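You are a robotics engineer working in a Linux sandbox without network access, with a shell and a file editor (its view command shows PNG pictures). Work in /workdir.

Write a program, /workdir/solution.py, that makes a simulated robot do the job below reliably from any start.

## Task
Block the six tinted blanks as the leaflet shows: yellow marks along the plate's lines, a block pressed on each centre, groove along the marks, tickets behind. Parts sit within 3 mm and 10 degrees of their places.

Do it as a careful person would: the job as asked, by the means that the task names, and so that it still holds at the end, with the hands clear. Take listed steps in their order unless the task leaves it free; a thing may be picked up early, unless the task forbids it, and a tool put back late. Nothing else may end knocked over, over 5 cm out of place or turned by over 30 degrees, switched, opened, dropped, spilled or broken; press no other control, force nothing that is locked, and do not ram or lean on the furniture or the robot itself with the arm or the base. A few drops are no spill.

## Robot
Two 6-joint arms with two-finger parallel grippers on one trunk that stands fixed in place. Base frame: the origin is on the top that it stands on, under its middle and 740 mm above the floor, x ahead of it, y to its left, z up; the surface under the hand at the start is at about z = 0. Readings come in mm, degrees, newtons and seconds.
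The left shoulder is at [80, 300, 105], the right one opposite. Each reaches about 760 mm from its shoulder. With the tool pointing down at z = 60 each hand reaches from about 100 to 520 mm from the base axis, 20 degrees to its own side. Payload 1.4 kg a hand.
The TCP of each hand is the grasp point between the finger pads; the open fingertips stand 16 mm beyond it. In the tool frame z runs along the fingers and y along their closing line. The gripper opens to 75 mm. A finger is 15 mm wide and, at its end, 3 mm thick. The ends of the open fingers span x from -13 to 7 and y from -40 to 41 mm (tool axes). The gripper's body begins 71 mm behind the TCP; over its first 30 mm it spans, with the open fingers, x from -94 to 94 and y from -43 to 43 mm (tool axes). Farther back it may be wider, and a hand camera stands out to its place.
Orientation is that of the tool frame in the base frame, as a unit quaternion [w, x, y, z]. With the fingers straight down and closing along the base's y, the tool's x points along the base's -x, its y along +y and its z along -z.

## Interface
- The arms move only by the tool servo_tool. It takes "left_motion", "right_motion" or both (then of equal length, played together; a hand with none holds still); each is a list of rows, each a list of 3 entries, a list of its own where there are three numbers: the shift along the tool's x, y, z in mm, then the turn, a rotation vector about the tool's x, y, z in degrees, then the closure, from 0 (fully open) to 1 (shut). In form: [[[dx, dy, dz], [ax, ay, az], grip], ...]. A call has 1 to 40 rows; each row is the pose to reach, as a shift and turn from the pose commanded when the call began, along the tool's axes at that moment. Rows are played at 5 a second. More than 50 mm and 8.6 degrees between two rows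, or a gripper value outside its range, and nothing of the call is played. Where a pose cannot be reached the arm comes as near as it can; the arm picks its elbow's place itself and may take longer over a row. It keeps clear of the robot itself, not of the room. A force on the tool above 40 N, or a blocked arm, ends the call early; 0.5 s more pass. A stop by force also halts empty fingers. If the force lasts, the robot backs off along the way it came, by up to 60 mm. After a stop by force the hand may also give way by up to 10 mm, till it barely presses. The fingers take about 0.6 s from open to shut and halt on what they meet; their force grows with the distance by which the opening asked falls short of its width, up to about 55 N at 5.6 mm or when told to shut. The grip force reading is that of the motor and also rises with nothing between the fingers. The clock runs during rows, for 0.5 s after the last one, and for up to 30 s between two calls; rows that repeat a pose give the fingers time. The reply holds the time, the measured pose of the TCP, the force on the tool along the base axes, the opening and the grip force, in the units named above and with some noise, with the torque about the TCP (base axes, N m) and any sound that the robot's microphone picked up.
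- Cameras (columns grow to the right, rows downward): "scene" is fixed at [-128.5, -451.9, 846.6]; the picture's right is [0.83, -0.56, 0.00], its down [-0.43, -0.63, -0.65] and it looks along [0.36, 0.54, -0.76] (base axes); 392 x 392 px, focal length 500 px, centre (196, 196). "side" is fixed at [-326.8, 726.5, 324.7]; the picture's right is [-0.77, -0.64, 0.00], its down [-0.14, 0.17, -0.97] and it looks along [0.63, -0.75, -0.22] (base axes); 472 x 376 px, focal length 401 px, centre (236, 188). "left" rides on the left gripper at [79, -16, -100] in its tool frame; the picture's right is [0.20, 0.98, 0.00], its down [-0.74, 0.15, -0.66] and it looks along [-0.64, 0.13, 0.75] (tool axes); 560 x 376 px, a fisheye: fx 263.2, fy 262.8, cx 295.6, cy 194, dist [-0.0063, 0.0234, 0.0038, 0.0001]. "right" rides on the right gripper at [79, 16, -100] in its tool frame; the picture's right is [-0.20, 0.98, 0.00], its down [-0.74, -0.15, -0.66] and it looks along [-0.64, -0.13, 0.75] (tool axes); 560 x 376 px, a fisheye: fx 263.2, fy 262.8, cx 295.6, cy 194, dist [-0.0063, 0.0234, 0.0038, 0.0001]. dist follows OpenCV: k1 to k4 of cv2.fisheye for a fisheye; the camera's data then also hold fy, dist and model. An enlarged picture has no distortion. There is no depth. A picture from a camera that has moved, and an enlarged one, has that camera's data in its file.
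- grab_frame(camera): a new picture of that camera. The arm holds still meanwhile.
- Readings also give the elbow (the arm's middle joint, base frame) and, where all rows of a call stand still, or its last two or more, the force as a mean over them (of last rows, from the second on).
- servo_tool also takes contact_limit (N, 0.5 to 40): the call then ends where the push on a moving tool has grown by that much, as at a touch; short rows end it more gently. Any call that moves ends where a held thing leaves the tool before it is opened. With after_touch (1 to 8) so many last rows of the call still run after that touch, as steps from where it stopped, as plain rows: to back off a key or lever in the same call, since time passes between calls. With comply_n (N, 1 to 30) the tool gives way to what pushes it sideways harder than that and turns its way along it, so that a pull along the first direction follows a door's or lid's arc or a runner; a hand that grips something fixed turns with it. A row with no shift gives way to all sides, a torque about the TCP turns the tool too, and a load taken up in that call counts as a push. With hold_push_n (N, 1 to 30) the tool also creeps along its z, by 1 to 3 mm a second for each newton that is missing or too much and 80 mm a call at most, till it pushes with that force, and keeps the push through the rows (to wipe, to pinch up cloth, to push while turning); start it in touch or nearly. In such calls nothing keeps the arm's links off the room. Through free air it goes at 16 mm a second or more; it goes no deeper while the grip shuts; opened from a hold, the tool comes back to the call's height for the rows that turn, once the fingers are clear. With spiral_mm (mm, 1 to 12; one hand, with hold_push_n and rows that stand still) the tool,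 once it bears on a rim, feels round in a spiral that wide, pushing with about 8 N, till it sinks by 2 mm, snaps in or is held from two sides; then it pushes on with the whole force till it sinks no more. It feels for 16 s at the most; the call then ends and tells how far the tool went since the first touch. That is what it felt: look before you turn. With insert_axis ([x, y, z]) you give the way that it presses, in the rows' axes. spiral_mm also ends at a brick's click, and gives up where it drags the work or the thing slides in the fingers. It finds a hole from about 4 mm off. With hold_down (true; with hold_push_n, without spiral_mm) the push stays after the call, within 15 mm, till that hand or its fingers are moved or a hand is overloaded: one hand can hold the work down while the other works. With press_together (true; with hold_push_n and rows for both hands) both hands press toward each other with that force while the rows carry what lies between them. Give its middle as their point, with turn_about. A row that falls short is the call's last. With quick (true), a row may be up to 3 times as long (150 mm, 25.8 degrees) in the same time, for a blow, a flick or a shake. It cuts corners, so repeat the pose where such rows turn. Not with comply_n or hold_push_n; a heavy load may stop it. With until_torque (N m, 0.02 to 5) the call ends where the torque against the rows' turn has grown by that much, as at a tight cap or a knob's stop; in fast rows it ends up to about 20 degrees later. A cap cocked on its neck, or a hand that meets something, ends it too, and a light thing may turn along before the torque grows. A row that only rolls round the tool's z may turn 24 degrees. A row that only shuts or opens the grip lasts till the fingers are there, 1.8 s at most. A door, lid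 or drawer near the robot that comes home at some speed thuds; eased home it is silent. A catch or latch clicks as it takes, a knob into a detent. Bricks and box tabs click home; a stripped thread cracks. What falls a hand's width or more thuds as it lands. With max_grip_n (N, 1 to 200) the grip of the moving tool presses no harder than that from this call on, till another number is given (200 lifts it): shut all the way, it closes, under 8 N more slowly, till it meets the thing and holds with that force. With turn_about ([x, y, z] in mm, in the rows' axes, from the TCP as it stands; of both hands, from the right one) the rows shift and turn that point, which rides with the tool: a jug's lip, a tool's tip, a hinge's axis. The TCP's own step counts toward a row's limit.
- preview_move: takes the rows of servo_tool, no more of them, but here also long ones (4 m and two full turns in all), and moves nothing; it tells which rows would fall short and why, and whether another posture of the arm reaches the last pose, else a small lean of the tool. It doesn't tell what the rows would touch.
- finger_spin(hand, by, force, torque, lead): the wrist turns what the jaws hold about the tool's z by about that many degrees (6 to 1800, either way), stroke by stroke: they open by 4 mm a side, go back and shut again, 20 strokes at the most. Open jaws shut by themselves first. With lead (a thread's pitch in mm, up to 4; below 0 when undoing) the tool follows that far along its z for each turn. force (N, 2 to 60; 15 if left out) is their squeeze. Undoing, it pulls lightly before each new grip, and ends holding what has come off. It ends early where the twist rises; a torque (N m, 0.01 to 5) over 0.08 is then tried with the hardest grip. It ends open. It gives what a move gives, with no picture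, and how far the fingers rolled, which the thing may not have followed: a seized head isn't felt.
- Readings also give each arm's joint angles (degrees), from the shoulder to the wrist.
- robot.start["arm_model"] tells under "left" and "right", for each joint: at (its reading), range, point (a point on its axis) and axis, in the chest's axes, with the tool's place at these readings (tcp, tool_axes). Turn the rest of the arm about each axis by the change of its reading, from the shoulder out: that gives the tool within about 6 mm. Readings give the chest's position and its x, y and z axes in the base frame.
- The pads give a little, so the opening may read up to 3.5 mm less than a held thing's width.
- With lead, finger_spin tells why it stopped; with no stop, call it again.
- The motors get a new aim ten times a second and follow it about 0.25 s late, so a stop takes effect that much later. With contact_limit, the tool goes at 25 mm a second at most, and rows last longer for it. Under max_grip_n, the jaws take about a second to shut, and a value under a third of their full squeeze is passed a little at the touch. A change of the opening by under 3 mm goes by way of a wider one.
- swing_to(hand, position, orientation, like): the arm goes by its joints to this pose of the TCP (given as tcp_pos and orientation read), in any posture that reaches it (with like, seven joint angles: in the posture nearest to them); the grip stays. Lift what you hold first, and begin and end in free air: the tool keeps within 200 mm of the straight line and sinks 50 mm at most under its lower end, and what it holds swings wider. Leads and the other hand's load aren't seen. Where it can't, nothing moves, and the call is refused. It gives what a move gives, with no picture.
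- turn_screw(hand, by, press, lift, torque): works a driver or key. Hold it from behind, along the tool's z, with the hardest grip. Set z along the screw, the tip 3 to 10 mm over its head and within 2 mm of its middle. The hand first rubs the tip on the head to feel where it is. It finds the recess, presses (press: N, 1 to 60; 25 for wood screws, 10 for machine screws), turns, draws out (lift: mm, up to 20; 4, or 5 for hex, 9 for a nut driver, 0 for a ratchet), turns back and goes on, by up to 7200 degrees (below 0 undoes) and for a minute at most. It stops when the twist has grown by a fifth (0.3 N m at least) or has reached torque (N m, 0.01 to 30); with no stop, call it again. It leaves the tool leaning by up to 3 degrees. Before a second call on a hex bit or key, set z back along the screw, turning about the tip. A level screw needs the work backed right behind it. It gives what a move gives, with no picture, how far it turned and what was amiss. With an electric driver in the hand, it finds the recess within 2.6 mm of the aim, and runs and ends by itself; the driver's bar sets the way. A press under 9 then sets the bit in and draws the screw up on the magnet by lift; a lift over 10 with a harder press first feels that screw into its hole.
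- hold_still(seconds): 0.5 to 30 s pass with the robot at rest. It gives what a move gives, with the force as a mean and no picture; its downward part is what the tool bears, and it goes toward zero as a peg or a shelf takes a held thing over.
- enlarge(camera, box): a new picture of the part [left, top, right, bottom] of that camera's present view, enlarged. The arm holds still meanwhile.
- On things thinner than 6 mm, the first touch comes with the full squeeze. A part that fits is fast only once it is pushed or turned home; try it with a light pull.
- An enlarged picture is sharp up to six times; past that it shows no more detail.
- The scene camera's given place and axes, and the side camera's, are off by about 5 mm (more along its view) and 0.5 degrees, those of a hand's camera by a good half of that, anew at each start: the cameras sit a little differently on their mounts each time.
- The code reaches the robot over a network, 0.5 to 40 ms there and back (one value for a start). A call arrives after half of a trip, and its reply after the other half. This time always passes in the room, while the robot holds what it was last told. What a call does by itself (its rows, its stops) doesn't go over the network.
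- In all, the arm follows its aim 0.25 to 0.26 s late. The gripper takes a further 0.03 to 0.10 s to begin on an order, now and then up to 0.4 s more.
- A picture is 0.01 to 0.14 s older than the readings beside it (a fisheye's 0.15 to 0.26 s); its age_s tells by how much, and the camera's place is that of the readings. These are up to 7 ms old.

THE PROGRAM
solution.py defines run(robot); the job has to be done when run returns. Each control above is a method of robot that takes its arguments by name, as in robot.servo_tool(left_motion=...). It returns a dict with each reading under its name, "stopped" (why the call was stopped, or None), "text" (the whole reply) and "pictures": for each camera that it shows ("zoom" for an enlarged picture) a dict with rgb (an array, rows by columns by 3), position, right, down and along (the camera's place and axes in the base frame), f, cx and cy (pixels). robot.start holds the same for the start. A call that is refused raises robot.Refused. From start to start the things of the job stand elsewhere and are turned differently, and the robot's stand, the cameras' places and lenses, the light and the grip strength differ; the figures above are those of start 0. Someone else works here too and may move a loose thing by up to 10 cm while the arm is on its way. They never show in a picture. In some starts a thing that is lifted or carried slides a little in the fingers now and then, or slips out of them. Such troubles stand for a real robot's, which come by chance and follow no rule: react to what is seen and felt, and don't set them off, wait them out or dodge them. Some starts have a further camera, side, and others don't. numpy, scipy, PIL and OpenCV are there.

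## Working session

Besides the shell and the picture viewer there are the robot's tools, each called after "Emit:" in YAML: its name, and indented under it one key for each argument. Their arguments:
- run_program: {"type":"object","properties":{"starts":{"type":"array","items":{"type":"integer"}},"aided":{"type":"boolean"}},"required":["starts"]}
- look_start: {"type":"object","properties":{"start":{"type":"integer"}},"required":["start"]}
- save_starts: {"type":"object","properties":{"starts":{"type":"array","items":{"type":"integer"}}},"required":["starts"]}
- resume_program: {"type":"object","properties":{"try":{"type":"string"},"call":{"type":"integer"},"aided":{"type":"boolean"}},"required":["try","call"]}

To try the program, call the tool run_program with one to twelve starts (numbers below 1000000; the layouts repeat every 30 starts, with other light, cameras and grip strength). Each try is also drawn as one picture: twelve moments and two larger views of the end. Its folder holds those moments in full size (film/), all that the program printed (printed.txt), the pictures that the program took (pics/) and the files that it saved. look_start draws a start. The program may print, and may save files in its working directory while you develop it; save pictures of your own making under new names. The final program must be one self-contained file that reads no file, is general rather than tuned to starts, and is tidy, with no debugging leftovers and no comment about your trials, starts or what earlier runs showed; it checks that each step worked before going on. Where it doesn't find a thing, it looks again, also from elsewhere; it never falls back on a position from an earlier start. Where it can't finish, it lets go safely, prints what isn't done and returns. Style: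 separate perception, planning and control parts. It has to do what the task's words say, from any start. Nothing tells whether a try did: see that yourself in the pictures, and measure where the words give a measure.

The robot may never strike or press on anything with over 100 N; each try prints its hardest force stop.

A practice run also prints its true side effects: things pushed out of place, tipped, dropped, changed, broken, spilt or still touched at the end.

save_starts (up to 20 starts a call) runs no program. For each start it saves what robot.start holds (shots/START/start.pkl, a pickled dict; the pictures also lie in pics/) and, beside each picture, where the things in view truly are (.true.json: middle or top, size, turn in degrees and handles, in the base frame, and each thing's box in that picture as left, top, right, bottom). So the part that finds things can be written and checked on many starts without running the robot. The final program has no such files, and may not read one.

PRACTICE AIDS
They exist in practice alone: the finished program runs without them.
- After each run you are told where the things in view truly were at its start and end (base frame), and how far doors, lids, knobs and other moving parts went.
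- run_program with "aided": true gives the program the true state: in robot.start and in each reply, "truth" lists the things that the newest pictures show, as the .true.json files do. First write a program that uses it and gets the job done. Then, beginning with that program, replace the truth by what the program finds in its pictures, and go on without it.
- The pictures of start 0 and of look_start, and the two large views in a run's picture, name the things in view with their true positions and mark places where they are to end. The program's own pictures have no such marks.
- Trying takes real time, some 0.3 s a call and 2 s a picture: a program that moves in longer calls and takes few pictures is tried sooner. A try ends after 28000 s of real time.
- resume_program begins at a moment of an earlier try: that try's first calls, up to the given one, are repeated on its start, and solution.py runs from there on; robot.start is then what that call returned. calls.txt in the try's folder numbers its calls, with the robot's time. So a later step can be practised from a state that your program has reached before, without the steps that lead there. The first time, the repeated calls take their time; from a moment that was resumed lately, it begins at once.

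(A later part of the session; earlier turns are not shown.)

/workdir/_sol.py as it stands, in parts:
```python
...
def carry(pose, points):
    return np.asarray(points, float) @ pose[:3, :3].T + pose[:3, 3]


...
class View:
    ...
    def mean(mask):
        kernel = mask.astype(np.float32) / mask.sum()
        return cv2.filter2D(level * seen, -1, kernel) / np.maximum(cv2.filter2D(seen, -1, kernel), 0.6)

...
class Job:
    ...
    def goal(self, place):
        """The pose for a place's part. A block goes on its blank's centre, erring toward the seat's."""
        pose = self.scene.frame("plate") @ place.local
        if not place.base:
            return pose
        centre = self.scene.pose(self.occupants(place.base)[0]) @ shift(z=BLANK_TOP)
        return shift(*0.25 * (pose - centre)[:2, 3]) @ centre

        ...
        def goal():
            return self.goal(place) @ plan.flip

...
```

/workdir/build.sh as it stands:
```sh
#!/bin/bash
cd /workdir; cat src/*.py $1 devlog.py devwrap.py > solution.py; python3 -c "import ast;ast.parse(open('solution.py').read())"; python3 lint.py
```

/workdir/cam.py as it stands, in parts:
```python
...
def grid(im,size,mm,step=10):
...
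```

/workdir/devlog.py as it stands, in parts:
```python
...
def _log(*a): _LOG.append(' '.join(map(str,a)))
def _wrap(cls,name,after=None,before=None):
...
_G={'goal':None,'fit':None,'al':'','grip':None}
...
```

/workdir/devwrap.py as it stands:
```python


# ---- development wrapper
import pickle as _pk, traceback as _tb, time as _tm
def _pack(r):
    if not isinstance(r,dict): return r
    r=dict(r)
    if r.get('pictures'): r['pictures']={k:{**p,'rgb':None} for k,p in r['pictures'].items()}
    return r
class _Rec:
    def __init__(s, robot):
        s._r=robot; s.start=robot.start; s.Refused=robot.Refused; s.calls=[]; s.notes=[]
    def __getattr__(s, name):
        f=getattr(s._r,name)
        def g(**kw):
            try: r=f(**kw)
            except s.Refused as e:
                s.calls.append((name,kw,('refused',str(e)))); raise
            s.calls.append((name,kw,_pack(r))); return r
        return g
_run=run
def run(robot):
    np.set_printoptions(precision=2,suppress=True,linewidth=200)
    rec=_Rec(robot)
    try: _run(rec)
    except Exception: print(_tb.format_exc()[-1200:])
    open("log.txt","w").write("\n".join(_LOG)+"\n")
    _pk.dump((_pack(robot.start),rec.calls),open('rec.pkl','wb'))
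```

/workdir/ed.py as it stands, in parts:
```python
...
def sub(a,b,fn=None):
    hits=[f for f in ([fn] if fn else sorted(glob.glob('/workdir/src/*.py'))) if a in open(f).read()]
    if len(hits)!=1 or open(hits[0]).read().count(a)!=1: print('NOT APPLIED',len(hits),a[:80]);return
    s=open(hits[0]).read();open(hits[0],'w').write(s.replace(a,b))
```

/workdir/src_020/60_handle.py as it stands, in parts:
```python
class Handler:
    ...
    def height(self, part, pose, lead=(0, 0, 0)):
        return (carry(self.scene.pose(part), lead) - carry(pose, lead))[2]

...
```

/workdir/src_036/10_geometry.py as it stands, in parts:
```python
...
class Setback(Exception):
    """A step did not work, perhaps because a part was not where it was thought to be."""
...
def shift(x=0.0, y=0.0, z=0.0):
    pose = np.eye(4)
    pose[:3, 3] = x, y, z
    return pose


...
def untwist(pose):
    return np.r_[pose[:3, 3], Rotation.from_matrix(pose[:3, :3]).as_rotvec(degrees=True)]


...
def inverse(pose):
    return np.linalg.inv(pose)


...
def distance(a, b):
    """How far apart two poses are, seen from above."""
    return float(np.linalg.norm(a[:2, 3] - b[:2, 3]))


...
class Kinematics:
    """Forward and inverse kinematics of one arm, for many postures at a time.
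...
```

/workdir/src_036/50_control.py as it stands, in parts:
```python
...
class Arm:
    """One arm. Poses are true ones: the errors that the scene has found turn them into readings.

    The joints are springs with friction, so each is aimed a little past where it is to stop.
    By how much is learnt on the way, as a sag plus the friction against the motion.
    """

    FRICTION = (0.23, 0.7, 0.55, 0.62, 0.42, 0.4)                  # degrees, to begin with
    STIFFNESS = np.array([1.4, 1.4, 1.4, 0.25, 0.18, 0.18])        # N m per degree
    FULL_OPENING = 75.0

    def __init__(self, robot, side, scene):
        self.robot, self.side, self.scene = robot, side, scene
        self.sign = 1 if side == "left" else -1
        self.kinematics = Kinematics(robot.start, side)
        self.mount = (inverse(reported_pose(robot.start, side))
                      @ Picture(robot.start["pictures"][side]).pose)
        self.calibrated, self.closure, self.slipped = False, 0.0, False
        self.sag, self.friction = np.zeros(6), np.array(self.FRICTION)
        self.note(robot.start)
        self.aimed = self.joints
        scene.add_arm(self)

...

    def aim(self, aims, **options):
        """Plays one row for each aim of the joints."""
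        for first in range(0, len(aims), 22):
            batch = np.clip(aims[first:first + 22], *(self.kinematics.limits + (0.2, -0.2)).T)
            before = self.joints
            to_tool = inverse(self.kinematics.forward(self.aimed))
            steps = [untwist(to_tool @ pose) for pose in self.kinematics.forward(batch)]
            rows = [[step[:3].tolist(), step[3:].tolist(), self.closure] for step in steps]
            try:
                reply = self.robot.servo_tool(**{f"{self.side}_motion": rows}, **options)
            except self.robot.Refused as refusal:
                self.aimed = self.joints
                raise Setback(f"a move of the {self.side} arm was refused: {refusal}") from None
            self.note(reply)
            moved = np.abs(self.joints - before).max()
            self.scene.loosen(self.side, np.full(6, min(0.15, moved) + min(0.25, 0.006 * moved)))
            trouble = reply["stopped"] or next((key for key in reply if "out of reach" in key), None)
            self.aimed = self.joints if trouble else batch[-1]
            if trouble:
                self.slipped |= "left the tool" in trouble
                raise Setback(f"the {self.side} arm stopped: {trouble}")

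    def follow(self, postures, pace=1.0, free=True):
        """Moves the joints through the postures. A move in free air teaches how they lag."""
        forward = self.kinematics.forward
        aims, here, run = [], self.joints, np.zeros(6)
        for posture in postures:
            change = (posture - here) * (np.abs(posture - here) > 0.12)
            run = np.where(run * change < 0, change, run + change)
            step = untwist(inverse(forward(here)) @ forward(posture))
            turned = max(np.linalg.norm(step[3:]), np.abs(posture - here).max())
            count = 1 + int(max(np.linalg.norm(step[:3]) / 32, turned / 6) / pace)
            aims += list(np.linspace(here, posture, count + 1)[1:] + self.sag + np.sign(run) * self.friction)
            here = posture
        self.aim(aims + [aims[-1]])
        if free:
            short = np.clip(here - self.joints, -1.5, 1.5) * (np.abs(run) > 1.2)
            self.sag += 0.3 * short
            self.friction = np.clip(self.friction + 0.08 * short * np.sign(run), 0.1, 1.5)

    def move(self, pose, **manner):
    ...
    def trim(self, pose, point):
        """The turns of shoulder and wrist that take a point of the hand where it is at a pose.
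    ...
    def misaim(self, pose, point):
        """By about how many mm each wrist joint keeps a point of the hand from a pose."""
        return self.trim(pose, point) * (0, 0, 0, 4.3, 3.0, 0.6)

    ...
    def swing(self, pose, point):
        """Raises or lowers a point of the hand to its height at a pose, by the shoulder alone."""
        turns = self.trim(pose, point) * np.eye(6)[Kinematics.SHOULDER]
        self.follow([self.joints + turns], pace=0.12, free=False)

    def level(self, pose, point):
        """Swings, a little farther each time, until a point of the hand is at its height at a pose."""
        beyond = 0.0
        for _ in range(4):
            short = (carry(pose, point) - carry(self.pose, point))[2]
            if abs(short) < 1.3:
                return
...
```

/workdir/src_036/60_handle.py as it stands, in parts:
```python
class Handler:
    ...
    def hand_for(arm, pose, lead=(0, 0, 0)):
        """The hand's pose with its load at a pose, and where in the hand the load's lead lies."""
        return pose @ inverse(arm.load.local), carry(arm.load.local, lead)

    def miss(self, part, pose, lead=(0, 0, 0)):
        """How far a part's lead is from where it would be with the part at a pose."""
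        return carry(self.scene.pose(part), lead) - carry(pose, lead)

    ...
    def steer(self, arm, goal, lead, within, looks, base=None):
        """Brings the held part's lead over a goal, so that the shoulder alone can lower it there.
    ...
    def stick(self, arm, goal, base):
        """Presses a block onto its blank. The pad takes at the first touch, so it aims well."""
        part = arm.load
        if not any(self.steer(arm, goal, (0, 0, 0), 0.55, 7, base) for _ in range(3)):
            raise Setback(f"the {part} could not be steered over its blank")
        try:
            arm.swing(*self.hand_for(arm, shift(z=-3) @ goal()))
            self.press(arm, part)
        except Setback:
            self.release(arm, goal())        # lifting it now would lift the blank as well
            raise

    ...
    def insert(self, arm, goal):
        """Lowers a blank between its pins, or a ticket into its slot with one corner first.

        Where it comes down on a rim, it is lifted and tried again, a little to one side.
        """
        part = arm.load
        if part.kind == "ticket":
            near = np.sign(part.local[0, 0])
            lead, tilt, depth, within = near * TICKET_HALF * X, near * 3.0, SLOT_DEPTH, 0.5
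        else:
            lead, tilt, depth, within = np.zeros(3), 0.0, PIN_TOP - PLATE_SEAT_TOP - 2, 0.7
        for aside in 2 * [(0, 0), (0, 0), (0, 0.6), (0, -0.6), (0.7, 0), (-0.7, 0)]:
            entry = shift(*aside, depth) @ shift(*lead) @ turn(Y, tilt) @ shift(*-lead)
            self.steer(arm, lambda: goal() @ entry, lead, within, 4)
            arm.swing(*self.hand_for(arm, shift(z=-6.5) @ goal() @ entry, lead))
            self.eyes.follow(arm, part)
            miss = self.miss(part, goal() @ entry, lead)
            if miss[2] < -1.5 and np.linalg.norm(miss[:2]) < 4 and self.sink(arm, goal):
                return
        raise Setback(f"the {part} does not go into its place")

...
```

```bash
cd /workdir && cat ed.py && python3 - <<'E'
from ed import sub
f='src/50_control.py'
sub(f,'''    FRICTION = (0.23, 0.7, 0.55, 0.62, 0.42, 0.4)                  # degrees, to begin with
    STIFFNESS = np.array([1.4, 1.4, 1.4, 0.25, 0.18, 0.18])        # N m per degree
''','''    FRICTION = np.array([0.23, 0.33, 0.55, 0.62, 0.45, 0.38])      # degrees, to begin with
    FRICTION_BY_REACH = np.array([0, 0.0016, 0, 0, 0, 0])          # degrees more for each mm
    STIFFNESS = np.array([1.4, 1.4, 1.4, 0.25, 0.18, 0.18])        # N m per degree
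''')
sub(f,"np.zeros(6), np.array(self.FRICTION)","np.zeros(6), self.FRICTION")
sub(f,'''    def aim(self, aims, **options):
        """Plays one row for each aim of the joints."""
        for first in range(0, len(aims), 22):
            batch = np.clip(aims[first:first + 22], *(self.kinematics.limits + (0.2, -0.2)).T)
            before = self.joints
''','''    def between(self, start, end, pace):
        """The postures after start up to end, one for each row at this pace."""
        step = untwist(inverse(self.kinematics.forward(start)) @ self.kinematics.forward(end))
        turned = max(np.linalg.norm(step[3:]), np.abs(end - start).max())
        count = 1 + int(max(np.linalg.norm(step[:3]) / 32, turned / 6) / pace)
        return np.linspace(start, end, count + 1)[1:]

    def aim(self, aims, **options):
        """Plays one row for each aim of the joints, or several where one would be too long."""
        aims = np.clip(aims, *(self.kinematics.limits + (0.2, -0.2)).T)
        aims = np.concatenate([self.between(*pair, pace=1.3) for pair in zip([self.aimed, *aims], aims)])
        for first in range(0, len(aims), 22):
            batch, before = aims[first:first + 22], self.joints
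''')
sub(f,'''                self.aimed = self.joints
                raise Setback(f"a move''','''                raise Setback(f"a move''')
sub(f,'''        """Moves the joints through the postures. A move in free air teaches how they lag."""
        forward = self.kinematics.forward
        aims, here, run = [], self.joints, np.zeros(6)
''','''        """Moves the joints through the postures. A slow move in free air teaches how they lag."""
        aims, here, run = [], self.joints, np.zeros(6)
''')
sub(f,'''            step = untwist(inverse(forward(here)) @ forward(posture))
            turned = max(np.linalg.norm(step[3:]), np.abs(posture - here).max())
            count = 1 + int(max(np.linalg.norm(step[:3]) / 32, turned / 6) / pace)
            aims += list(np.linspace(here, posture, count + 1)[1:] + self.sag + np.sign(run) * self.friction)
            here = posture
        self.aim(aims + [aims[-1]])
        if free:
            short = np.clip(here - self.joints, -1.5, 1.5) * (np.abs(run) > 1.2)
            self.sag += 0.3 * short
            self.friction = np.clip(self.friction + 0.08 * short * np.sign(run), 0.1, 1.5)
''','''            reach = distance(self.kinematics.forward(posture), shift(*self.kinematics.base))
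            friction = self.friction + reach * self.FRICTION_BY_REACH
            aims += list(self.between(here, posture, pace) + self.sag + np.sign(run) * friction)
            here = posture
        self.aim(aims + [aims[-1]])
        if free and pace < 1:
            short = np.clip(here - self.joints, -1, 1) * (np.abs(run) > 1.2)
            self.sag = np.clip(self.sag + 0.1 * short, -0.4, 0.4)
            self.friction = np.clip(self.friction + 0.04 * short * np.sign(run),
                                    self.FRICTION - 0.2, self.FRICTION + 0.4)
''')
sub(f,'''        turns = self.trim(pose, point) * np.eye(6)[Kinematics.SHOULDER]
        self.follow([self.joints + turns], pace=0.12, free=False)
''','''        turns = self.trim(pose, point) * np.eye(6)[Kinematics.SHOULDER]
        self.follow([self.joints + turns], pace=0.12, free=False)

    def swing_on(self, pose, point):
        """Carries a swing on to a pose's height. The shoulder's lag is taken up, so this is exact."""
        turns = self.trim(pose, point) * np.eye(6)[Kinematics.SHOULDER]
        aims = self.between(self.aimed, self.aimed + turns, pace=0.12)
        self.aim([*aims, aims[-1]])
''')
f='src/60_handle.py'
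sub(f,'''        if not any(self.steer(arm, goal, (0, 0, 0), 0.55, 7, base) for _ in range(3)):
            raise Setback(f"the {part} could not be steered over its blank")
        try:
            arm.swing(*self.hand_for(arm, shift(z=-3) @ goal()))
''','''        for within in np.linspace(1.1, 1.8, 6):
            if self.steer(arm, goal, (0, 0, 0), 0.55, 7, base):
                arm.swing(*self.hand_for(arm, shift(z=5) @ goal()))
                self.eyes.follow(arm, part, base)
                touches = self.miss(part, goal())[2] < 1.5
                if touches or np.linalg.norm(arm.misaim(*self.hand_for(arm, goal()))) < within:
                    break
        else:
            raise Setback(f"the {part} could not be steered over its blank")
        try:
            arm.swing_on(*self.hand_for(arm, shift(z=-3) @ goal()))
''')
sub(f,'''            arm.swing(*self.hand_for(arm, shift(z=-6.5) @ goal() @ entry, lead))
''','''            arm.swing(*self.hand_for(arm, shift(z=2) @ goal() @ entry, lead))
            arm.swing_on(*self.hand_for(arm, shift(z=-5.5) @ goal() @ entry, lead))
''')
E
sed -n 1,60p src/10_geometry.py | grep -n -A3 "def distance"; cat smoke.py
```

```text
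import glob
def sub(a,b,fn=None):
    hits=[f for f in ([fn] if fn else sorted(glob.glob('/workdir/src/*.py'))) if a in open(f).read()]
    if len(hits)!=1 or open(hits[0]).read().count(a)!=1: print('NOT APPLIED',len(hits),a[:80]);return
    s=open(hits[0]).read();open(hits[0],'w').write(s.replace(a,b))
# replays a recorded run against the current source + log, until the calls diverge
import sys,types,traceback
from dev import Replay,End,source
m=types.ModuleType('cur');sys.modules['cur']=m;exec(compile(source()+open('devlog.py').read(),'solution.py','exec'),m.__dict__)
R=Replay(sys.argv[1])
try: m.run(R)
except End as e: print('diverged',e)
except Exception: print(traceback.format_exc()[-900:])
open('v/log.txt','w').write('\n'.join(m._LOG)+'\n')
print('\n'.join(m._LOG[-int(sys.argv[2]) if len(sys.argv)>2 else -8:]))Traceback (most recent call last):
  File "<stdin>", line 3, in <module>
  File "/workdir/ed.py", line 3, in sub
    hits=[f for f in ([fn] if fn else sorted(glob.glob('/workdir/src/*.py'))) if a in open(f).read()]
                                                                                      ~~~~^^^
OSError: [Errno 36] File name too long: '    FRICTION = np.array([0.23, 0.33, 0.55, 0.62, 0.45, 0.38])      # degrees, to begin with\n    FRICTION_BY_REACH = np.array([0, 0.0016, 0, 0, 0, 0])          # degrees more for each mm\n    STIFFNESS = np.array([1.4, 1.4, 1.4, 0.25, 0.18, 0.18])        # N m per degree\n'
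```

```bash
cd /workdir && python3 - <<'E'
from ed import sub
sub('''    FRICTION = (0.23, 0.7, 0.55, 0.62, 0.42, 0.4)                  # degrees, to begin with
    STIFFNESS = np.array([1.4, 1.4, 1.4, 0.25, 0.18, 0.18])        # N m per degree
''','''    FRICTION = np.array([0.23, 0.33, 0.55, 0.62, 0.45, 0.38])      # degrees, to begin with
    FRICTION_BY_REACH = np.array([0, 0.0016, 0, 0, 0, 0])          # degrees more for each mm
    STIFFNESS = np.array([1.4, 1.4, 1.4, 0.25, 0.18, 0.18])        # N m per degree
''')
sub("np.zeros(6), np.array(self.FRICTION)","np.zeros(6), self.FRICTION")
sub('''    def aim(self, aims, **options):
        """Plays one row for each aim of the joints."""
        for first in range(0, len(aims), 22):
            batch = np.clip(aims[first:first + 22], *(self.kinematics.limits + (0.2, -0.2)).T)
            before = self.joints
''','''    def between(self, start, end, pace):
        """The postures after start up to end, one for each row at this pace."""
        step = untwist(inverse(self.kinematics.forward(start)) @ self.kinematics.forward(end))
        turned = max(np.linalg.norm(step[3:]), np.abs(end - start).max())
        count = 1 + int(max(np.linalg.norm(step[:3]) / 32, turned / 6) / pace)
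        return np.linspace(start, end, count + 1)[1:]

    def aim(self, aims, **options):
        """Plays one row for each aim of the joints, or several where one would be too long."""
        aims = np.clip(aims, *(self.kinematics.limits + (0.2, -0.2)).T)
        aims = np.concatenate([self.between(*pair, pace=1.3) for pair in zip([self.aimed, *aims], aims)])
        for first in range(0, len(aims), 22):
            batch, before = aims[first:first + 22], self.joints
''')
sub('''                self.aimed = self.joints
                raise Setback(f"a move''','''                raise Setback(f"a move''')
sub('''        """Moves the joints through the postures. A move in free air teaches how they lag."""
        forward = self.kinematics.forward
        aims, here, run = [], self.joints, np.zeros(6)
''','''        """Moves the joints through the postures. A slow move in free air teaches how they lag."""
        aims, here, run = [], self.joints, np.zeros(6)
''')
sub('''            step = untwist(inverse(forward(here)) @ forward(posture))
            turned = max(np.linalg.norm(step[3:]), np.abs(posture - here).max())
            count = 1 + int(max(np.linalg.norm(step[:3]) / 32, turned / 6) / pace)
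            aims += list(np.linspace(here, posture, count + 1)[1:] + self.sag + np.sign(run) * self.friction)
            here = posture
        self.aim(aims + [aims[-1]])
        if free:
            short = np.clip(here - self.joints, -1.5, 1.5) * (np.abs(run) > 1.2)
            self.sag += 0.3 * short
            self.friction = np.clip(self.friction + 0.08 * short * np.sign(run), 0.1, 1.5)
''','''            reach = distance(self.kinematics.forward(posture), shift(*self.kinematics.base))
            friction = self.friction + reach * self.FRICTION_BY_REACH
            aims += list(self.between(here, posture, pace) + self.sag + np.sign(run) * friction)
            here = posture
        self.aim(aims + [aims[-1]])
        if free and pace < 1:
            short = np.clip(here - self.joints, -1, 1) * (np.abs(run) > 1.2)
            self.sag = np.clip(self.sag + 0.1 * short, -0.4, 0.4)
            self.friction = np.clip(self.friction + 0.04 * short * np.sign(run),
                                    self.FRICTION - 0.2, self.FRICTION + 0.4)
''')
sub('''        turns = self.trim(pose, point) * np.eye(6)[Kinematics.SHOULDER]
        self.follow([self.joints + turns], pace=0.12, free=False)
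''','''        turns = self.trim(pose, point) * np.eye(6)[Kinematics.SHOULDER]
        self.follow([self.joints + turns], pace=0.12, free=False)

    def swing_on(self, pose, point):
        """Carries a swing on to a pose's height. The shoulder's lag is taken up, so this is exact."""
        turns = self.trim(pose, point) * np.eye(6)[Kinematics.SHOULDER]
        aims = self.between(self.aimed, self.aimed + turns, pace=0.12)
        self.aim([*aims, aims[-1]])
''')
sub('''        if not any(self.steer(arm, goal, (0, 0, 0), 0.55, 7, base) for _ in range(3)):
            raise Setback(f"the {part} could not be steered over its blank")
        try:
            arm.swing(*self.hand_for(arm, shift(z=-3) @ goal()))
''','''        for within in np.linspace(1.1, 1.8, 6):
            if self.steer(arm, goal, (0, 0, 0), 0.55, 7, base):
                arm.swing(*self.hand_for(arm, shift(z=5) @ goal()))
                self.eyes.follow(arm, part, base)
                touches = self.miss(part, goal())[2] < 1.5
                if touches or np.linalg.norm(arm.misaim(*self.hand_for(arm, goal()))) < within:
                    break
        else:
            raise Setback(f"the {part} could not be steered over its blank")
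        try:
            arm.swing_on(*self.hand_for(arm, shift(z=-3) @ goal()))
''')
sub('''            arm.swing(*self.hand_for(arm, shift(z=-6.5) @ goal() @ entry, lead))
''','''            arm.swing(*self.hand_for(arm, shift(z=2) @ goal() @ entry, lead))
            arm.swing_on(*self.hand_for(arm, shift(z=-5.5) @ goal() @ entry, lead))
''')
E
sed -n 1,94p src/10_geometry.py; cat src/32_scene.py
```

```text
"""Block six tinted lens blanks on the blocking plate, as the leaflet shows.

The arms' readings are off by millimetres and degrees, so every grasp and every placing is
steered by the hand camera: edge models of the plate, the boards, the parts and the fingers are
traced in each picture. Lengths are in mm, angles in degrees, poses are 4 x 4 matrices.
"""
import itertools
from contextlib import suppress
from dataclasses import dataclass, field
from functools import lru_cache

import cv2
import numpy as np
from scipy import ndimage
from scipy.optimize import linear_sum_assignment
from scipy.spatial import ConvexHull
from scipy.spatial.transform import Rotation


class Setback(Exception):
    """A step did not work, perhaps because a part was not where it was thought to be."""

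    def __init__(self, reason, part=None):
        super().__init__(reason)
        self.part = part


# ======================================================================================
# Geometry
# ======================================================================================

X, Y, Z = np.eye(3)


def shift(x=0.0, y=0.0, z=0.0):
    pose = np.eye(4)
    pose[:3, 3] = x, y, z
    return pose


def twist(vector):
    """The pose with the shift vector[:3] and the rotation vector vector[3:]."""
    pose = shift(*vector[:3])
    pose[:3, :3] = cv2.Rodrigues(np.radians(np.asarray(vector[3:6], float)))[0]
    return pose


def untwist(pose):
    return np.r_[pose[:3, 3], Rotation.from_matrix(pose[:3, :3]).as_rotvec(degrees=True)]


def turn(axis, degrees):
    return twist(np.r_[0, 0, 0, axis * degrees])


def flat(x, y, yaw, z=0.0):
    return shift(x, y, z) @ turn(Z, yaw)


def inverse(pose):
    return np.linalg.inv(pose)


def carry(pose, points):
    return np.asarray(points, float) @ pose[:3, :3].T + pose[:3, 3]


def unit(vectors):
    vectors = np.asarray(vectors, float)
    return vectors / np.maximum(np.linalg.norm(vectors, axis=-1, keepdims=True), 1e-9)


def wrap(degrees, period=360.0):
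    return (degrees + period / 2) % period - period / 2


def yaw_of(pose):
    return np.degrees(np.arctan2(pose[1, 0], pose[0, 0]))


def distance(a, b):
    """How far apart two poses are, seen from above."""
    return float(np.linalg.norm(a[:2, 3] - b[:2, 3]))


@dataclass
class Solid:
    """A convex body, kept as its bounding planes and as points along its edges."""

    planes: np.ndarray
    wire: np.ndarray

    @classmethod
    def hull(cls, corners):


@dataclass(eq=False)
class Part:
    """A blank, block or ticket. Its pose is kept relative to the fixture or hand that has it."""

    kind: str
    colour: str
    model: Model
    support: str
    local: np.ndarray
    redness: float = 0.0

    def __str__(self):
        return f"{self.colour} {self.kind}"


class Scene:
    """What is known of the bench: the fixtures, the parts, and how far the arms read off.

    The fixtures' (x, y, yaw) and both arms' errors form one Gaussian estimate.
    """

    SLOTS = {"plate": np.arange(0, 3), "left board": np.arange(3, 6), "right board": np.arange(6, 9),
             "left": np.arange(9, 20), "right": np.arange(20, 31)}
    ARM_ERRORS = (1.2, 1.2, 1.2, 3.5, 2.5, 3.5, 25, 15, 10, 0.5, 1.0)
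    STOCK = {"blank": 6, "block": 6, "ticket": 3}

    def __init__(self):
        self.state, self.covariance = np.zeros(31), np.zeros((31, 31))
        self.fixtures, self.parts, self.arms = [], [], {}

    def add_arm(self, arm):
        """Enters an arm. Whatever its errors, its fingertips are at first about where they read."""
        self.arms[arm.side] = arm
        self.loosen(arm.side, self.ARM_ERRORS)
        self.tighten(lambda state: self.frame(arm.side, state)[:3, 3], 3.0)

    def all_of(self, kind):
        return [part for part in self.parts if part.kind == kind]

    def missing(self):
        return [kind for kind, count in self.STOCK.items() if len(self.all_of(kind)) < count]

    def add_part(self, part):
        """Adds a part and names its tint: by rank, once all of its kind are known."""
        self.parts.append(part)
        if part.kind != "block":
            tints = ["green", "grey", "brown"]
            part.colour = tints[np.searchsorted([-0.14, 0.11], part.redness)]
            ranked = sorted(self.all_of(part.kind), key=lambda other: other.redness)
            if len(ranked) == self.STOCK[part.kind]:
                for rank, other in enumerate(ranked):
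                    other.colour = tints[3 * rank // len(ranked)]

    def loosen(self, name, spread):
        """Adds doubt to the first of a fixture's or an arm's numbers."""
        slot = self.SLOTS[name][:len(spread)]
        self.covariance[slot, slot] += np.square(spread)

    def tighten(self, measure, spread):
        """Takes it that a function of the state is what the estimate says, to within a spread."""
        rates = np.array([measure(self.state + 0.01 * step) - measure(self.state)
                          for step in np.eye(len(self.state))]) / 0.01
        links = self.covariance @ rates
        doubt = rates.T @ links + spread ** 2 * np.eye(rates.shape[1])
        self.covariance = self.covariance - links @ np.linalg.solve(doubt, links.T)

    def frame(self, name, state=None):
        """The true pose of a fixture or of a hand."""
        values = (self.state if state is None else state)[self.SLOTS[name]]
        if name in self.arms:
            return self.arms[name].kinematics.forward(self.arms[name].joints, values)
        return flat(*values)

    def pose(self, part, state=None):
        return self.frame(part.support, state) @ part.local

    def put(self, part, pose, support=None):
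        """Notes a part's pose; without a support it goes with the nearest fixture."""
        part.support = support or min(self.fixtures, key=lambda name: distance(self.frame(name), pose))
        part.local = inverse(self.frame(part.support)) @ pose

    def things(self, state=None):
        """Each fixture and part with its model and pose."""
        return ([(name, FIXTURES[name], self.frame(name, state)) for name in self.fixtures]
                + [(part, part.model, self.pose(part, state)) for part in self.parts])

    def solids(self, state=None):
        """Every solid that can hide something, with its owner."""
        solids = [(owner, solid.at(pose)) for owner, model, pose in self.things(state)
                  for solid in model.solids]
        for side, arm in self.arms.items():
            pose = self.frame(side, state)
            solids += [(side, solid.at(pose)) for solid in hand_solids(round(arm.opening))]
        return solids

    def obstacles(self, but):
        """What a hand must keep clear of, but for the parts named."""
        feet = [ROBOT_FOOT.at(shift(*arm.kinematics.base[:2])) for arm in self.arms.values()]
        return [ROBOT_FOOT, *feet] + [solid.at(pose) for owner, model, pose in self.things()
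                                      if owner not in but for solid in model.solids + model.slab]

    def floors(self, points):
        """The height of whatever would bear a part at each (x, y)."""
        heights = np.zeros(len(points))
        for solid in self.obstacles(but=[part for part in self.parts
                                         if part.kind != "blank" or part.support in self.arms]):
            top = solid.wire[:, 2].max()
            over = solid.clearance(np.c_[points, np.full(len(points), top - 1)]) < 0
            heights[over] = np.maximum(heights[over], top)
        return heights

    def view(self, arm, picture, state=None):
        return View(picture, self.frame(arm.side, state) @ arm.mount, self.solids(state))

    def anchor(self, name, place, arm, picture):
        """Enters a fixture just spotted, if it can be traced there.

        Where it lies in the picture is surer than where it lies on the bench.
        """
        def pixels(state):
            pose = inverse(self.frame(arm.side, state) @ arm.mount) @ self.frame(name, state)
            return picture.project(carry(pose, corners)).ravel()

        before = self.state.copy(), self.covariance.copy(), self.fixtures
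        slot, corners = self.SLOTS[name], [(x, y, PLATE_TOP) for x in (-60, 60) for y in (-60, 60)]
        presumed = [Part("blank", None, BLANK, name, shift(x, 0, BOARD_SEAT_TOP))
                    for x in BOARD_SEATS if name != "plate" and name not in self.fixtures]
        self.fixtures = [other for other in self.fixtures if other != name] + [name]
        self.parts += presumed
        self.state[slot] = place
        self.covariance[slot, :] = self.covariance[:, slot] = 0
        self.loosen(name, (30, 30, 8))
        self.tighten(pixels, 5.0)
        traced = self.align(arm, picture, name)
        self.parts = [part for part in self.parts if part not in presumed]
        if not traced:
            self.state, self.covariance, self.fixtures = before
        return traced

    def align(self, arm, picture, wanted=None):
        """Corrects the estimate by a hand camera's picture, if the fixtures can be traced in it.

        Where one of them traces badly, the estimate may be too sure, so it is doubted and tried again.
        """
        fit, shares = self._trace_fixtures(arm, picture)
        if min(shares.values(), default=1) < 0.6:
            self.covariance, sure = self.covariance.copy(), self.covariance
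            self.loosen(arm.side, np.full(6, 1.0))
            for name in self.fixtures:
                self.loosen(name, (8, 8, 1.5))
            wide, wide_shares = self._trace_fixtures(arm, picture)
            self.covariance = sure
            if wide_shares and wide.share > fit.share + 0.06:
                fit, shares = wide, wide_shares
        if wanted and shares.get(wanted, 0) < 0.5 or shares and fit.share < 0.5:
            return False
        if shares:
            self.state, self.covariance = fit.state, (fit.covariance + fit.covariance.T) / 2
        return True

    def _landmarks(self, view, name, state):
        """A fixture's edges in view. Overexposed, a board shows little, so the parts on it help out."""
        tables = [view.visible(FIXTURES[name], self.frame(name, state), name, margin=2)]
        if view.picture.overexposed and name != "plate":
            for part in self.all_of("blank") + self.all_of("block"):
                if part.support == name:
                    edges = view.visible(part.model, self.pose(part, state), part, margin=2)
                    tables.append(edges[edges.channel != YELLOW][::1 if part.kind == "blank" else 4].at(part.local))
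        return Edges.join(tables)

    def _trace_fixtures(self, arm, picture):
        """The best fit of the state to a picture, and how well each fixture in view traces by it."""
        def place(state):
            to_camera = inverse(self.frame(arm.side, state) @ arm.mount)
            return Edges.join(edges.at(to_camera @ self.frame(name, state))
                              for name, edges in visible.items())

        state = self.state
        for again in (False, True):
            view = self.view(arm, picture, state)
            visible = {name: self._landmarks(view, name, state) for name in self.fixtures}
            owners = np.repeat(self.fixtures, [len(edges) for edges in visible.values()])
            if len(owners) < 30:
                return None, {}
            tracer = Tracer(picture, place, self.state, self.covariance)
            fit = tracer.polish(state) if again else tracer.fit()
            state = fit.state
        fit.found = np.maximum(fit.found, 0.4 * picture.is_burnt(place(state).point))     # these cannot show
        return fit, {name: fit.found[owners == name].mean()
                     for name, edges in visible.items() if len(edges) >= min(60, len(owners) / 3)}


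class View:
    """A picture with its camera's true pose, and the solids that may stand in its way."""

    def __init__(self, picture, pose, solids):
        self.picture, self.pose, self.solids = picture, pose, solids
        self.eye, self.to_camera = pose[:3, 3], inverse(pose)

    def pixels(self, points):
        return self.picture.project(carry(self.to_camera, points))

    def sees(self, points, owner=None, margin=1.0, only=None):
        """Which points show past all solids but their owner's; with only, past those owners'."""
        seen = self.picture.shows(carry(self.to_camera, points))
        for other, solid in self.solids:
            if other != owner and (only is None or other in only):
                seen[seen] = ~solid.hides(self.eye, points[seen], margin)
        return seen

    def visible(self, model, pose, owner, margin=1.0):
        """The model's edges that would show with the thing at that pose."""
        edges = model.edges.at(pose)
        seen = edges.facing(self.eye) & self.sees(edges.point, owner, margin)
        ends = edges.point + edges.clear[:, None] * unit(edges.point - self.eye)
        for solid in model.solids:
            seen[seen] = ~solid.at(pose).hides(self.eye, ends[seen], -0.4)
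        return model.edges[seen]

    def trace(self, model, pose, spread, part=None):
        """Fits a part near a pose. Gives the new pose, and the share of its edges that show.

        Its coloured edges tell most, so their share counts once more, in a geometric mean.
        """
        state, covariance = np.zeros(6), np.diag(np.square(spread))
        for again in (False, True):
            edges = self.visible(model, pose @ twist(state), part)
            if len(edges) < 12:
                return pose, 0.0
            tracer = Tracer(self.picture, lambda s: edges.at(self.to_camera @ pose @ twist(s)),
                            np.zeros(6), covariance)
            fit = tracer.polish(state) if again else tracer.fit()
            state = fit.state
        coloured = fit.found[edges.channel != LIGHT]
        return pose @ twist(state), np.sqrt(fit.share * (coloured.mean() if len(coloured) >= 6 else fit.share))

    def colours(self, points, owner):
        """The colours at those of the points that show, darkest first."""
        colours = self.picture.read(self.picture.balanced, self.pixels(points)[None])[0]
        colours = colours[self.sees(points, owner)]
        return colours[np.argsort(colours.sum(axis=1))]

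    def from_above(self, grid, z):
        """The picture laid onto a grid of (x, y) at a height, and where that grid shows."""
        points = np.dstack([grid, np.full(grid.shape[:2], z)])
        coarse = points[::3, ::3]
        seen = self.sees(coarse.reshape(-1, 3), margin=3, only=("left", "right"))
        seen = seen.reshape(coarse.shape[:2]).repeat(3, 0).repeat(3, 1)[:len(grid), :grid.shape[1]]
        return self.picture.read(self.picture.balanced, self.pixels(points)), seen
```

```bash
cd /workdir && python3 - <<'E'
from ed import sub
sub('''    peaks = (contrast > 0.35) & (contrast == ndimage.maximum_filter(contrast, 15))
    return [point for point in grid[peaks] if np.abs(point - centre).max() < half]
''','''    peaks = (contrast > 0.35) & (contrast > ndimage.maximum_filter(contrast, 15) - 0.002)
    labels, count = ndimage.label(peaks, np.ones((3, 3)))
    points = [grid[labels == label + 1].mean(axis=0) for label in range(count)]
    return [point for point in points if np.abs(point - centre).max() < half]
''')
E
cat >> devlog.py <<'E'
def _so(s,p,pt): _G['so']=(carry(s.pose,pt)-carry(p,pt))[2]
_wrap(Arm,'swing_on',lambda s,r,p,pt:_log(f"    on {_G['so']:.1f} -> {(carry(s.pose,pt)-carry(p,pt))[2]:.1f}"),_so)
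E
./build.sh && timeout 500 python3 smoke.py 037_start309 30 | cut -c1-150
```

```text
unused globals [] unused methods []
diverged (58, 'servo_tool')
anchor #7 left board True al 0.83 [285 376 -6] [289.6 379.8 0.7]
  id #9 blank [169 533 0] NO 0.00
  id #10 blank [202 378 20] grey -0.02 1.00
  id #11 blank [287 378 20] brown 0.19 0.99
  id #12 blank [369 378 20] green -0.44 1.00
  id #13 block [189 453 9] red 0.00 0.97
  id #14 block [233 455 9] red 0.00 0.95
  id #15 block [278 455 9] red 0.00 0.95
  id #16 ticket [320 445 8] green -0.47 0.99
  id #17 ticket [390 446 8] grey -0.04 0.99
  id #18 ticket [425 446 8] brown 0.31 0.99
cal right True [-1.6 0.8 4.0 0.1 -0.1 -0.1] 0.98
anchor #22 right board True al 0.71 [253 -34 -3] [267.0 -34.4 -2.6]
  id #24 blank [181 -29 20] brown 0.38 1.00
  id #25 blank [266 -36 20] green -0.49 1.00
  id #26 blank [300 -209 0] NO 0.11
  id #27 blank [348 -43 20] grey -0.02 1.00
  id #28 blank [378 -212 0] NO 0.18
  id #29 block [162 -108 9] blue 0.00 0.93
  id #30 block [207 -110 9] blue 0.00 0.91
  id #31 block [246 -97 9] blue 0.00 0.96
PICK #32 green blank left lean 0 cost 0.8 [267 -34 20] sag [0.0 0.0 0.0 0.0 0.0 0.0] fr [0.2 0.3 0.6 0.6 0.5 0.4]
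   #36 al 0.74 blank 0.96 d[2.2 11.0 0.5 0.0 0.2 0.5] hand[11.6 -1.6 26.2 -0.6 -0.1 -1.0]
   #40 al 0.75 blank 0.91 hand[0.7 0.8 3.3 -0.3 -0.2 0.0]
    nudge 3x [-1.1 -1.0 0.0] -> [-0.9 -0.6 0.0]
   #47 al 0.74 blank 0.89 hand[-0.6 0.5 -1.0 0.0 0.3 0.1]
   #51 al 0.73 blank 0.95 d[-1.4 0.1 1.7 0.4 0.4 -0.0] w53.7 held[-2.1 -0.0 6.2]
   #54 al 0.85 blank 0.98 miss[0.2 -0.3 33.9 -0.7 0.2 0.2] F[0 -1 1]
    poise [37 32 81 65 91 -62]
   #57 al 0.82 blank 0.89 miss[-0.9 -2.1 14.8 -0.6 -0.5 0.0] F[-0 -0 2]
```

```bash
cd /workdir; ls; ls runs | tail -15; wc -l src/*.py solution.py; cat build.sh
```

```text
_sol.py
ac.py
al.py
am.py
am2.py
at.py
b1.py
b2.py
b3.py
b4.py
b5.py
ba.py
ba2.pkl
ba2.py
ba3.pkl
ba3.py
ba4.py
bp.pkl
bp.py
build.sh
c1.py
c2.py
c3.py
c4.py
c5.py
c6.py
c7.py
cam.py
camlib.py
cr.py
dev.py
devlog.py
devwrap.py
dv.pkl
dv.py
dv2.py
ed.py
ends.py
ends2.py
find1.py
g1.py
g2.py
g3.py
h1.py
h2.py
hb
hb1.py
hb2.py
hb3.py
hb4.py
hb5.py
hb6.py
hc
hc1.py
hc3.py
hc6.py
j1.py
j2.py
j3.py
j4.py
j5.py
j6.py
kin.py
kinlib.py
lag.py
lg.pkl
lg.py
lg2.py
lg3.py
lint.py
mc.py
mk1.py
mont.py
o1.py
o2.py
o3.py
o4.py
o5.py
pics
pl1.py
pl2.py
pl3.py
plates.pkl
plot.py
q1.py
q2.py
q3.py
q4.py
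q5.py
q6.py
ra.py
ra2.py
ra3.py
reach.py
rp.py
rp2.py
runs
shots
show.py
sm.py
smoke.py
solution.py
src
src_020
src_024
src_025b
src_031
src_036
st.py
start0
t1.py
t2.py
t3.py
t4.py
t5.py
t6.py
t7.py
t8.py
tab.py
tq.py
tx.py
v
views.pkl
x1.py
x2.py
x3.py
x4.py
x5.py
x6.py
x7.py
x8.py
xlib.py
xr.py
zs.py
034_start219
035_start219
036_start219
037_start219
037_start300
037_start301
037_start302
037_start303
037_start304
037_start305
037_start306
037_start307
037_start308
037_start309
037_start310
   223 src/10_geometry.py
    85 src/20_edges.py
   156 src/22_models.py
   200 src/30_trace.py
   251 src/32_scene.py
   141 src/34_spot.py
   200 src/36_eyes.py
   160 src/40_plan.py
   204 src/50_control.py
   176 src/60_handle.py
   265 src/70_job.py
  2150 solution.py
  4211 total
#!/bin/bash
cd /workdir; cat src/*.py $1 devlog.py devwrap.py > solution.py; python3 -c "import ast;ast.parse(open('solution.py').read())"; python3 lint.py
```

```bash
cd /workdir; cat src/50_control.py
```

```text
# ======================================================================================
# Control
# ======================================================================================

def reported_pose(reply, side):
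    pose = shift(*reply[f"{side}_tcp_pos"])
    pose[:3, :3] = Rotation.from_quat(np.roll(reply[f"{side}_orientation"], -1)).as_matrix()
    return pose


class Arm:
    """One arm. Poses are true ones: the errors that the scene has found turn them into readings.

    The joints are springs with friction, so each is aimed a little past where it is to stop.
    By how much is learnt on the way, as a sag plus the friction against the motion.
    """

    FRICTION = np.array([0.23, 0.33, 0.55, 0.62, 0.45, 0.38])      # degrees, to begin with
    FRICTION_BY_REACH = np.array([0, 0.0016, 0, 0, 0, 0])          # degrees more for each mm
    STIFFNESS = np.array([1.4, 1.4, 1.4, 0.25, 0.18, 0.18])        # N m per degree
    FULL_OPENING = 75.0

    def __init__(self, robot, side, scene):
        self.robot, self.side, self.scene = robot, side, scene
        self.sign = 1 if side == "left" else -1
        self.kinematics = Kinematics(robot.start, side)
        self.mount = (inverse(reported_pose(robot.start, side))
                      @ Picture(robot.start["pictures"][side]).pose)
        self.calibrated, self.closure, self.slipped = False, 0.0, False
        self.sag, self.friction = np.zeros(6), self.FRICTION
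        self.note(robot.start)
        self.aimed = self.joints
        scene.add_arm(self)

    @property
    def pose(self):
        return self.scene.frame(self.side)

    @property
    def errors(self):
        return self.scene.state[Scene.SLOTS[self.side]]

    @property
    def load(self):
        return next((part for part in self.scene.parts if part.support == self.side), None)

    def note(self, reply):
        """Takes in a reply's readings."""
        angles = np.array(reply[f"{self.side}_joint angles"])[Kinematics.JOINTS]
        self.joints = self.kinematics.solve(reported_pose(reply, self.side), seed=angles)[0][0]
        self.opening = reply[f"{self.side}_grip_width"]
        self.force = np.array(reply.get(f"{self.side}_mean force", reply[f"{self.side}_contact_force"]))

    def forward(self, joints):
        return self.kinematics.forward(joints, self.errors)

    def solve(self, poses):
        return self.kinematics.solve(poses, self.errors)

    def rates(self, joints, point):
        return self.kinematics.rates(joints, point, self.errors)

    def between(self, start, end, pace):
        """The postures after start up to end, one for each row at this pace."""
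        step = untwist(inverse(self.kinematics.forward(start)) @ self.kinematics.forward(end))
        turned = max(np.linalg.norm(step[3:]), np.abs(end - start).max())
        count = 1 + int(max(np.linalg.norm(step[:3]) / 32, turned / 6) / pace)
        return np.linspace(start, end, count + 1)[1:]

    def aim(self, aims, **options):
        """Plays one row for each aim of the joints, or several where one would be too long."""
        aims = np.clip(aims, *(self.kinematics.limits + (0.2, -0.2)).T)
        aims = np.concatenate([self.between(*pair, pace=1.3) for pair in zip([self.aimed, *aims], aims)])
        for first in range(0, len(aims), 22):
            batch, before = aims[first:first + 22], self.joints
            to_tool = inverse(self.kinematics.forward(self.aimed))
            steps = [untwist(to_tool @ pose) for pose in self.kinematics.forward(batch)]
            rows = [[step[:3].tolist(), step[3:].tolist(), self.closure] for step in steps]
            try:
                reply = self.robot.servo_tool(**{f"{self.side}_motion": rows}, **options)
            except self.robot.Refused as refusal:
                raise Setback(f"a move of the {self.side} arm was refused: {refusal}") from None
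            self.note(reply)
            moved = np.abs(self.joints - before).max()
            self.scene.loosen(self.side, np.full(6, min(0.15, moved) + min(0.25, 0.006 * moved)))
            trouble = reply["stopped"] or next((key for key in reply if "out of reach" in key), None)
            self.aimed = self.joints if trouble else batch[-1]
            if trouble:
                self.slipped |= "left the tool" in trouble
                raise Setback(f"the {self.side} arm stopped: {trouble}")

    def follow(self, postures, pace=1.0, free=True):
        """Moves the joints through the postures. A slow move in free air teaches how they lag."""
        aims, here, run = [], self.joints, np.zeros(6)
        for posture in postures:
            change = (posture - here) * (np.abs(posture - here) > 0.12)
            run = np.where(run * change < 0, change, run + change)
            reach = distance(self.kinematics.forward(posture), shift(*self.kinematics.base))
            friction = self.friction + reach * self.FRICTION_BY_REACH
            aims += list(self.between(here, posture, pace) + self.sag + np.sign(run) * friction)
            here = posture
        self.aim(aims + [aims[-1]])
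        if free and pace < 1:
            short = np.clip(here - self.joints, -1, 1) * (np.abs(run) > 1.2)
            self.sag = np.clip(self.sag + 0.1 * short, -0.4, 0.4)
            self.friction = np.clip(self.friction + 0.04 * short * np.sign(run),
                                    self.FRICTION - 0.2, self.FRICTION + 0.4)

    def move(self, pose, **manner):
        """Goes straight to a pose nearby, leaning where the reach demands it."""
        here = self.pose
        step = untwist(inverse(here) @ pose)
        shares = np.linspace(0, 1, 2 + int(np.linalg.norm(step[:3]) / 24))[1:]
        poses = [here @ twist(share * step) for share in shares]
        self.follow([raised(self, pose, pose[2, 3]) for pose in poses], **manner)

    def travel(self, pose):
        """Goes up, across over everything on the bench, and down to a pose."""
        self.follow(route(self, pose))

    def trim(self, pose, point):
        """The turns of shoulder and wrist that take a point of the hand where it is at a pose.

        They also bring the hand's heading there. Base and elbow stay: their steps are coarse.
        """
        used, turns = [Kinematics.SHOULDER, *Kinematics.WRIST], np.zeros(6)
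        for _ in range(3):
            here = self.forward(self.joints + turns)
            spin = Rotation.from_matrix(pose[:3, :3] @ here[:3, :3].T).as_rotvec()
            error = np.r_[carry(pose, point) - carry(here, point), spin[2]]
            rates = self.rates(self.joints + turns, carry(here, point))[np.ix_(used, [0, 1, 2, 5])]
            turns[used] += np.degrees(np.linalg.solve(rates.T, error))
        return turns

    def misaim(self, pose, point):
        """By about how many mm each wrist joint keeps a point of the hand from a pose."""
        return self.trim(pose, point) * (0, 0, 0, 4.3, 3.0, 0.6)

    def poise(self, pose, point, height):
        """Goes to the posture from which the shoulder alone lowers a point of the hand to a pose."""
        postures, room = self.solve(pose)
        if room[0] < 0.5:
            raise Setback(f"the {self.side} hand cannot reach the pose that it needs")
        lever = self.rates(postures[0], carry(pose, point))[Kinematics.SHOULDER, 2]
        postures[0, Kinematics.SHOULDER] += np.degrees(height / lever)
        self.follow(postures, pace=0.4)

    def nudge(self, pose, point, within, height=None):
        """Taps the wrist joints until the shoulder alone can take a point of the hand to a pose.

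        A joint jumps when it breaks free, so it gets short taps that grow until it moves.
        With a height, the point is kept about that far over the pose meanwhile.
        """
        rest, extra, last = self.joints + self.sag, np.zeros(6), np.zeros(6)
        for _ in range(8):
            if height and (carry(self.pose, point) - carry(pose, point))[2] < 0.6 * height:
                self.level(shift(z=height) @ pose, point)
                rest = self.joints + self.sag
            turns = np.clip(self.trim(pose, point), -0.55, 0.55) * (np.abs(self.misaim(pose, point)) > within)
            if not turns.any():
                return
            extra *= turns * last > 0
            before, last = self.joints, turns
            rest[Kinematics.WRIST] = (before + self.sag)[Kinematics.WRIST]
            self.aim([rest, rest + 2 * turns + np.sign(turns) * (self.friction + 0.15 + extra), rest + turns])
            extra += 0.2 * (np.abs(self.joints - before) < 0.4 * np.abs(turns))

    def swing(self, pose, point):
        """Raises or lowers a point of the hand to its height at a pose, by the shoulder alone."""
        turns = self.trim(pose, point) * np.eye(6)[Kinematics.SHOULDER]
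        self.follow([self.joints + turns], pace=0.12, free=False)

    def swing_on(self, pose, point):
        """Carries a swing on to a pose's height. The shoulder's lag is taken up, so this is exact."""
        turns = self.trim(pose, point) * np.eye(6)[Kinematics.SHOULDER]
        aims = self.between(self.aimed, self.aimed + turns, pace=0.12)
        self.aim([*aims, aims[-1]])

    def level(self, pose, point):
        """Swings, a little farther each time, until a point of the hand is at its height at a pose."""
        beyond = 0.0
        for _ in range(4):
            short = (carry(pose, point) - carry(self.pose, point))[2]
            if abs(short) < 1.3:
                return
            beyond = beyond + 1.5 * np.sign(short) if beyond * short > 0 else 0.5 * np.sign(short)
            self.swing(shift(z=beyond) @ pose, point)

    def push(self, force, point, seconds=0.4):
        """Winds up the joints so that a point of the hand presses straight down. Zero eases off."""
        torques = -force * self.rates(self.joints, carry(self.pose, point))[:, 2] / 1000
        aims = np.linspace(self.aimed, self.joints + self.sag + torques / self.STIFFNESS, 5)[1:]
        self.aim([*aims] + [aims[-1]] * round(5 * seconds))

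    def set_opening(self, opening):
        """The fingers take this opening during the next move."""
        self.closure = float(np.clip(1 - opening / self.FULL_OPENING, 0, 1))

    def grip(self, opening, **options):
        self.set_opening(opening)
        self.slipped = False
        self.aim([self.joints + self.sag] * 3, **options)
```

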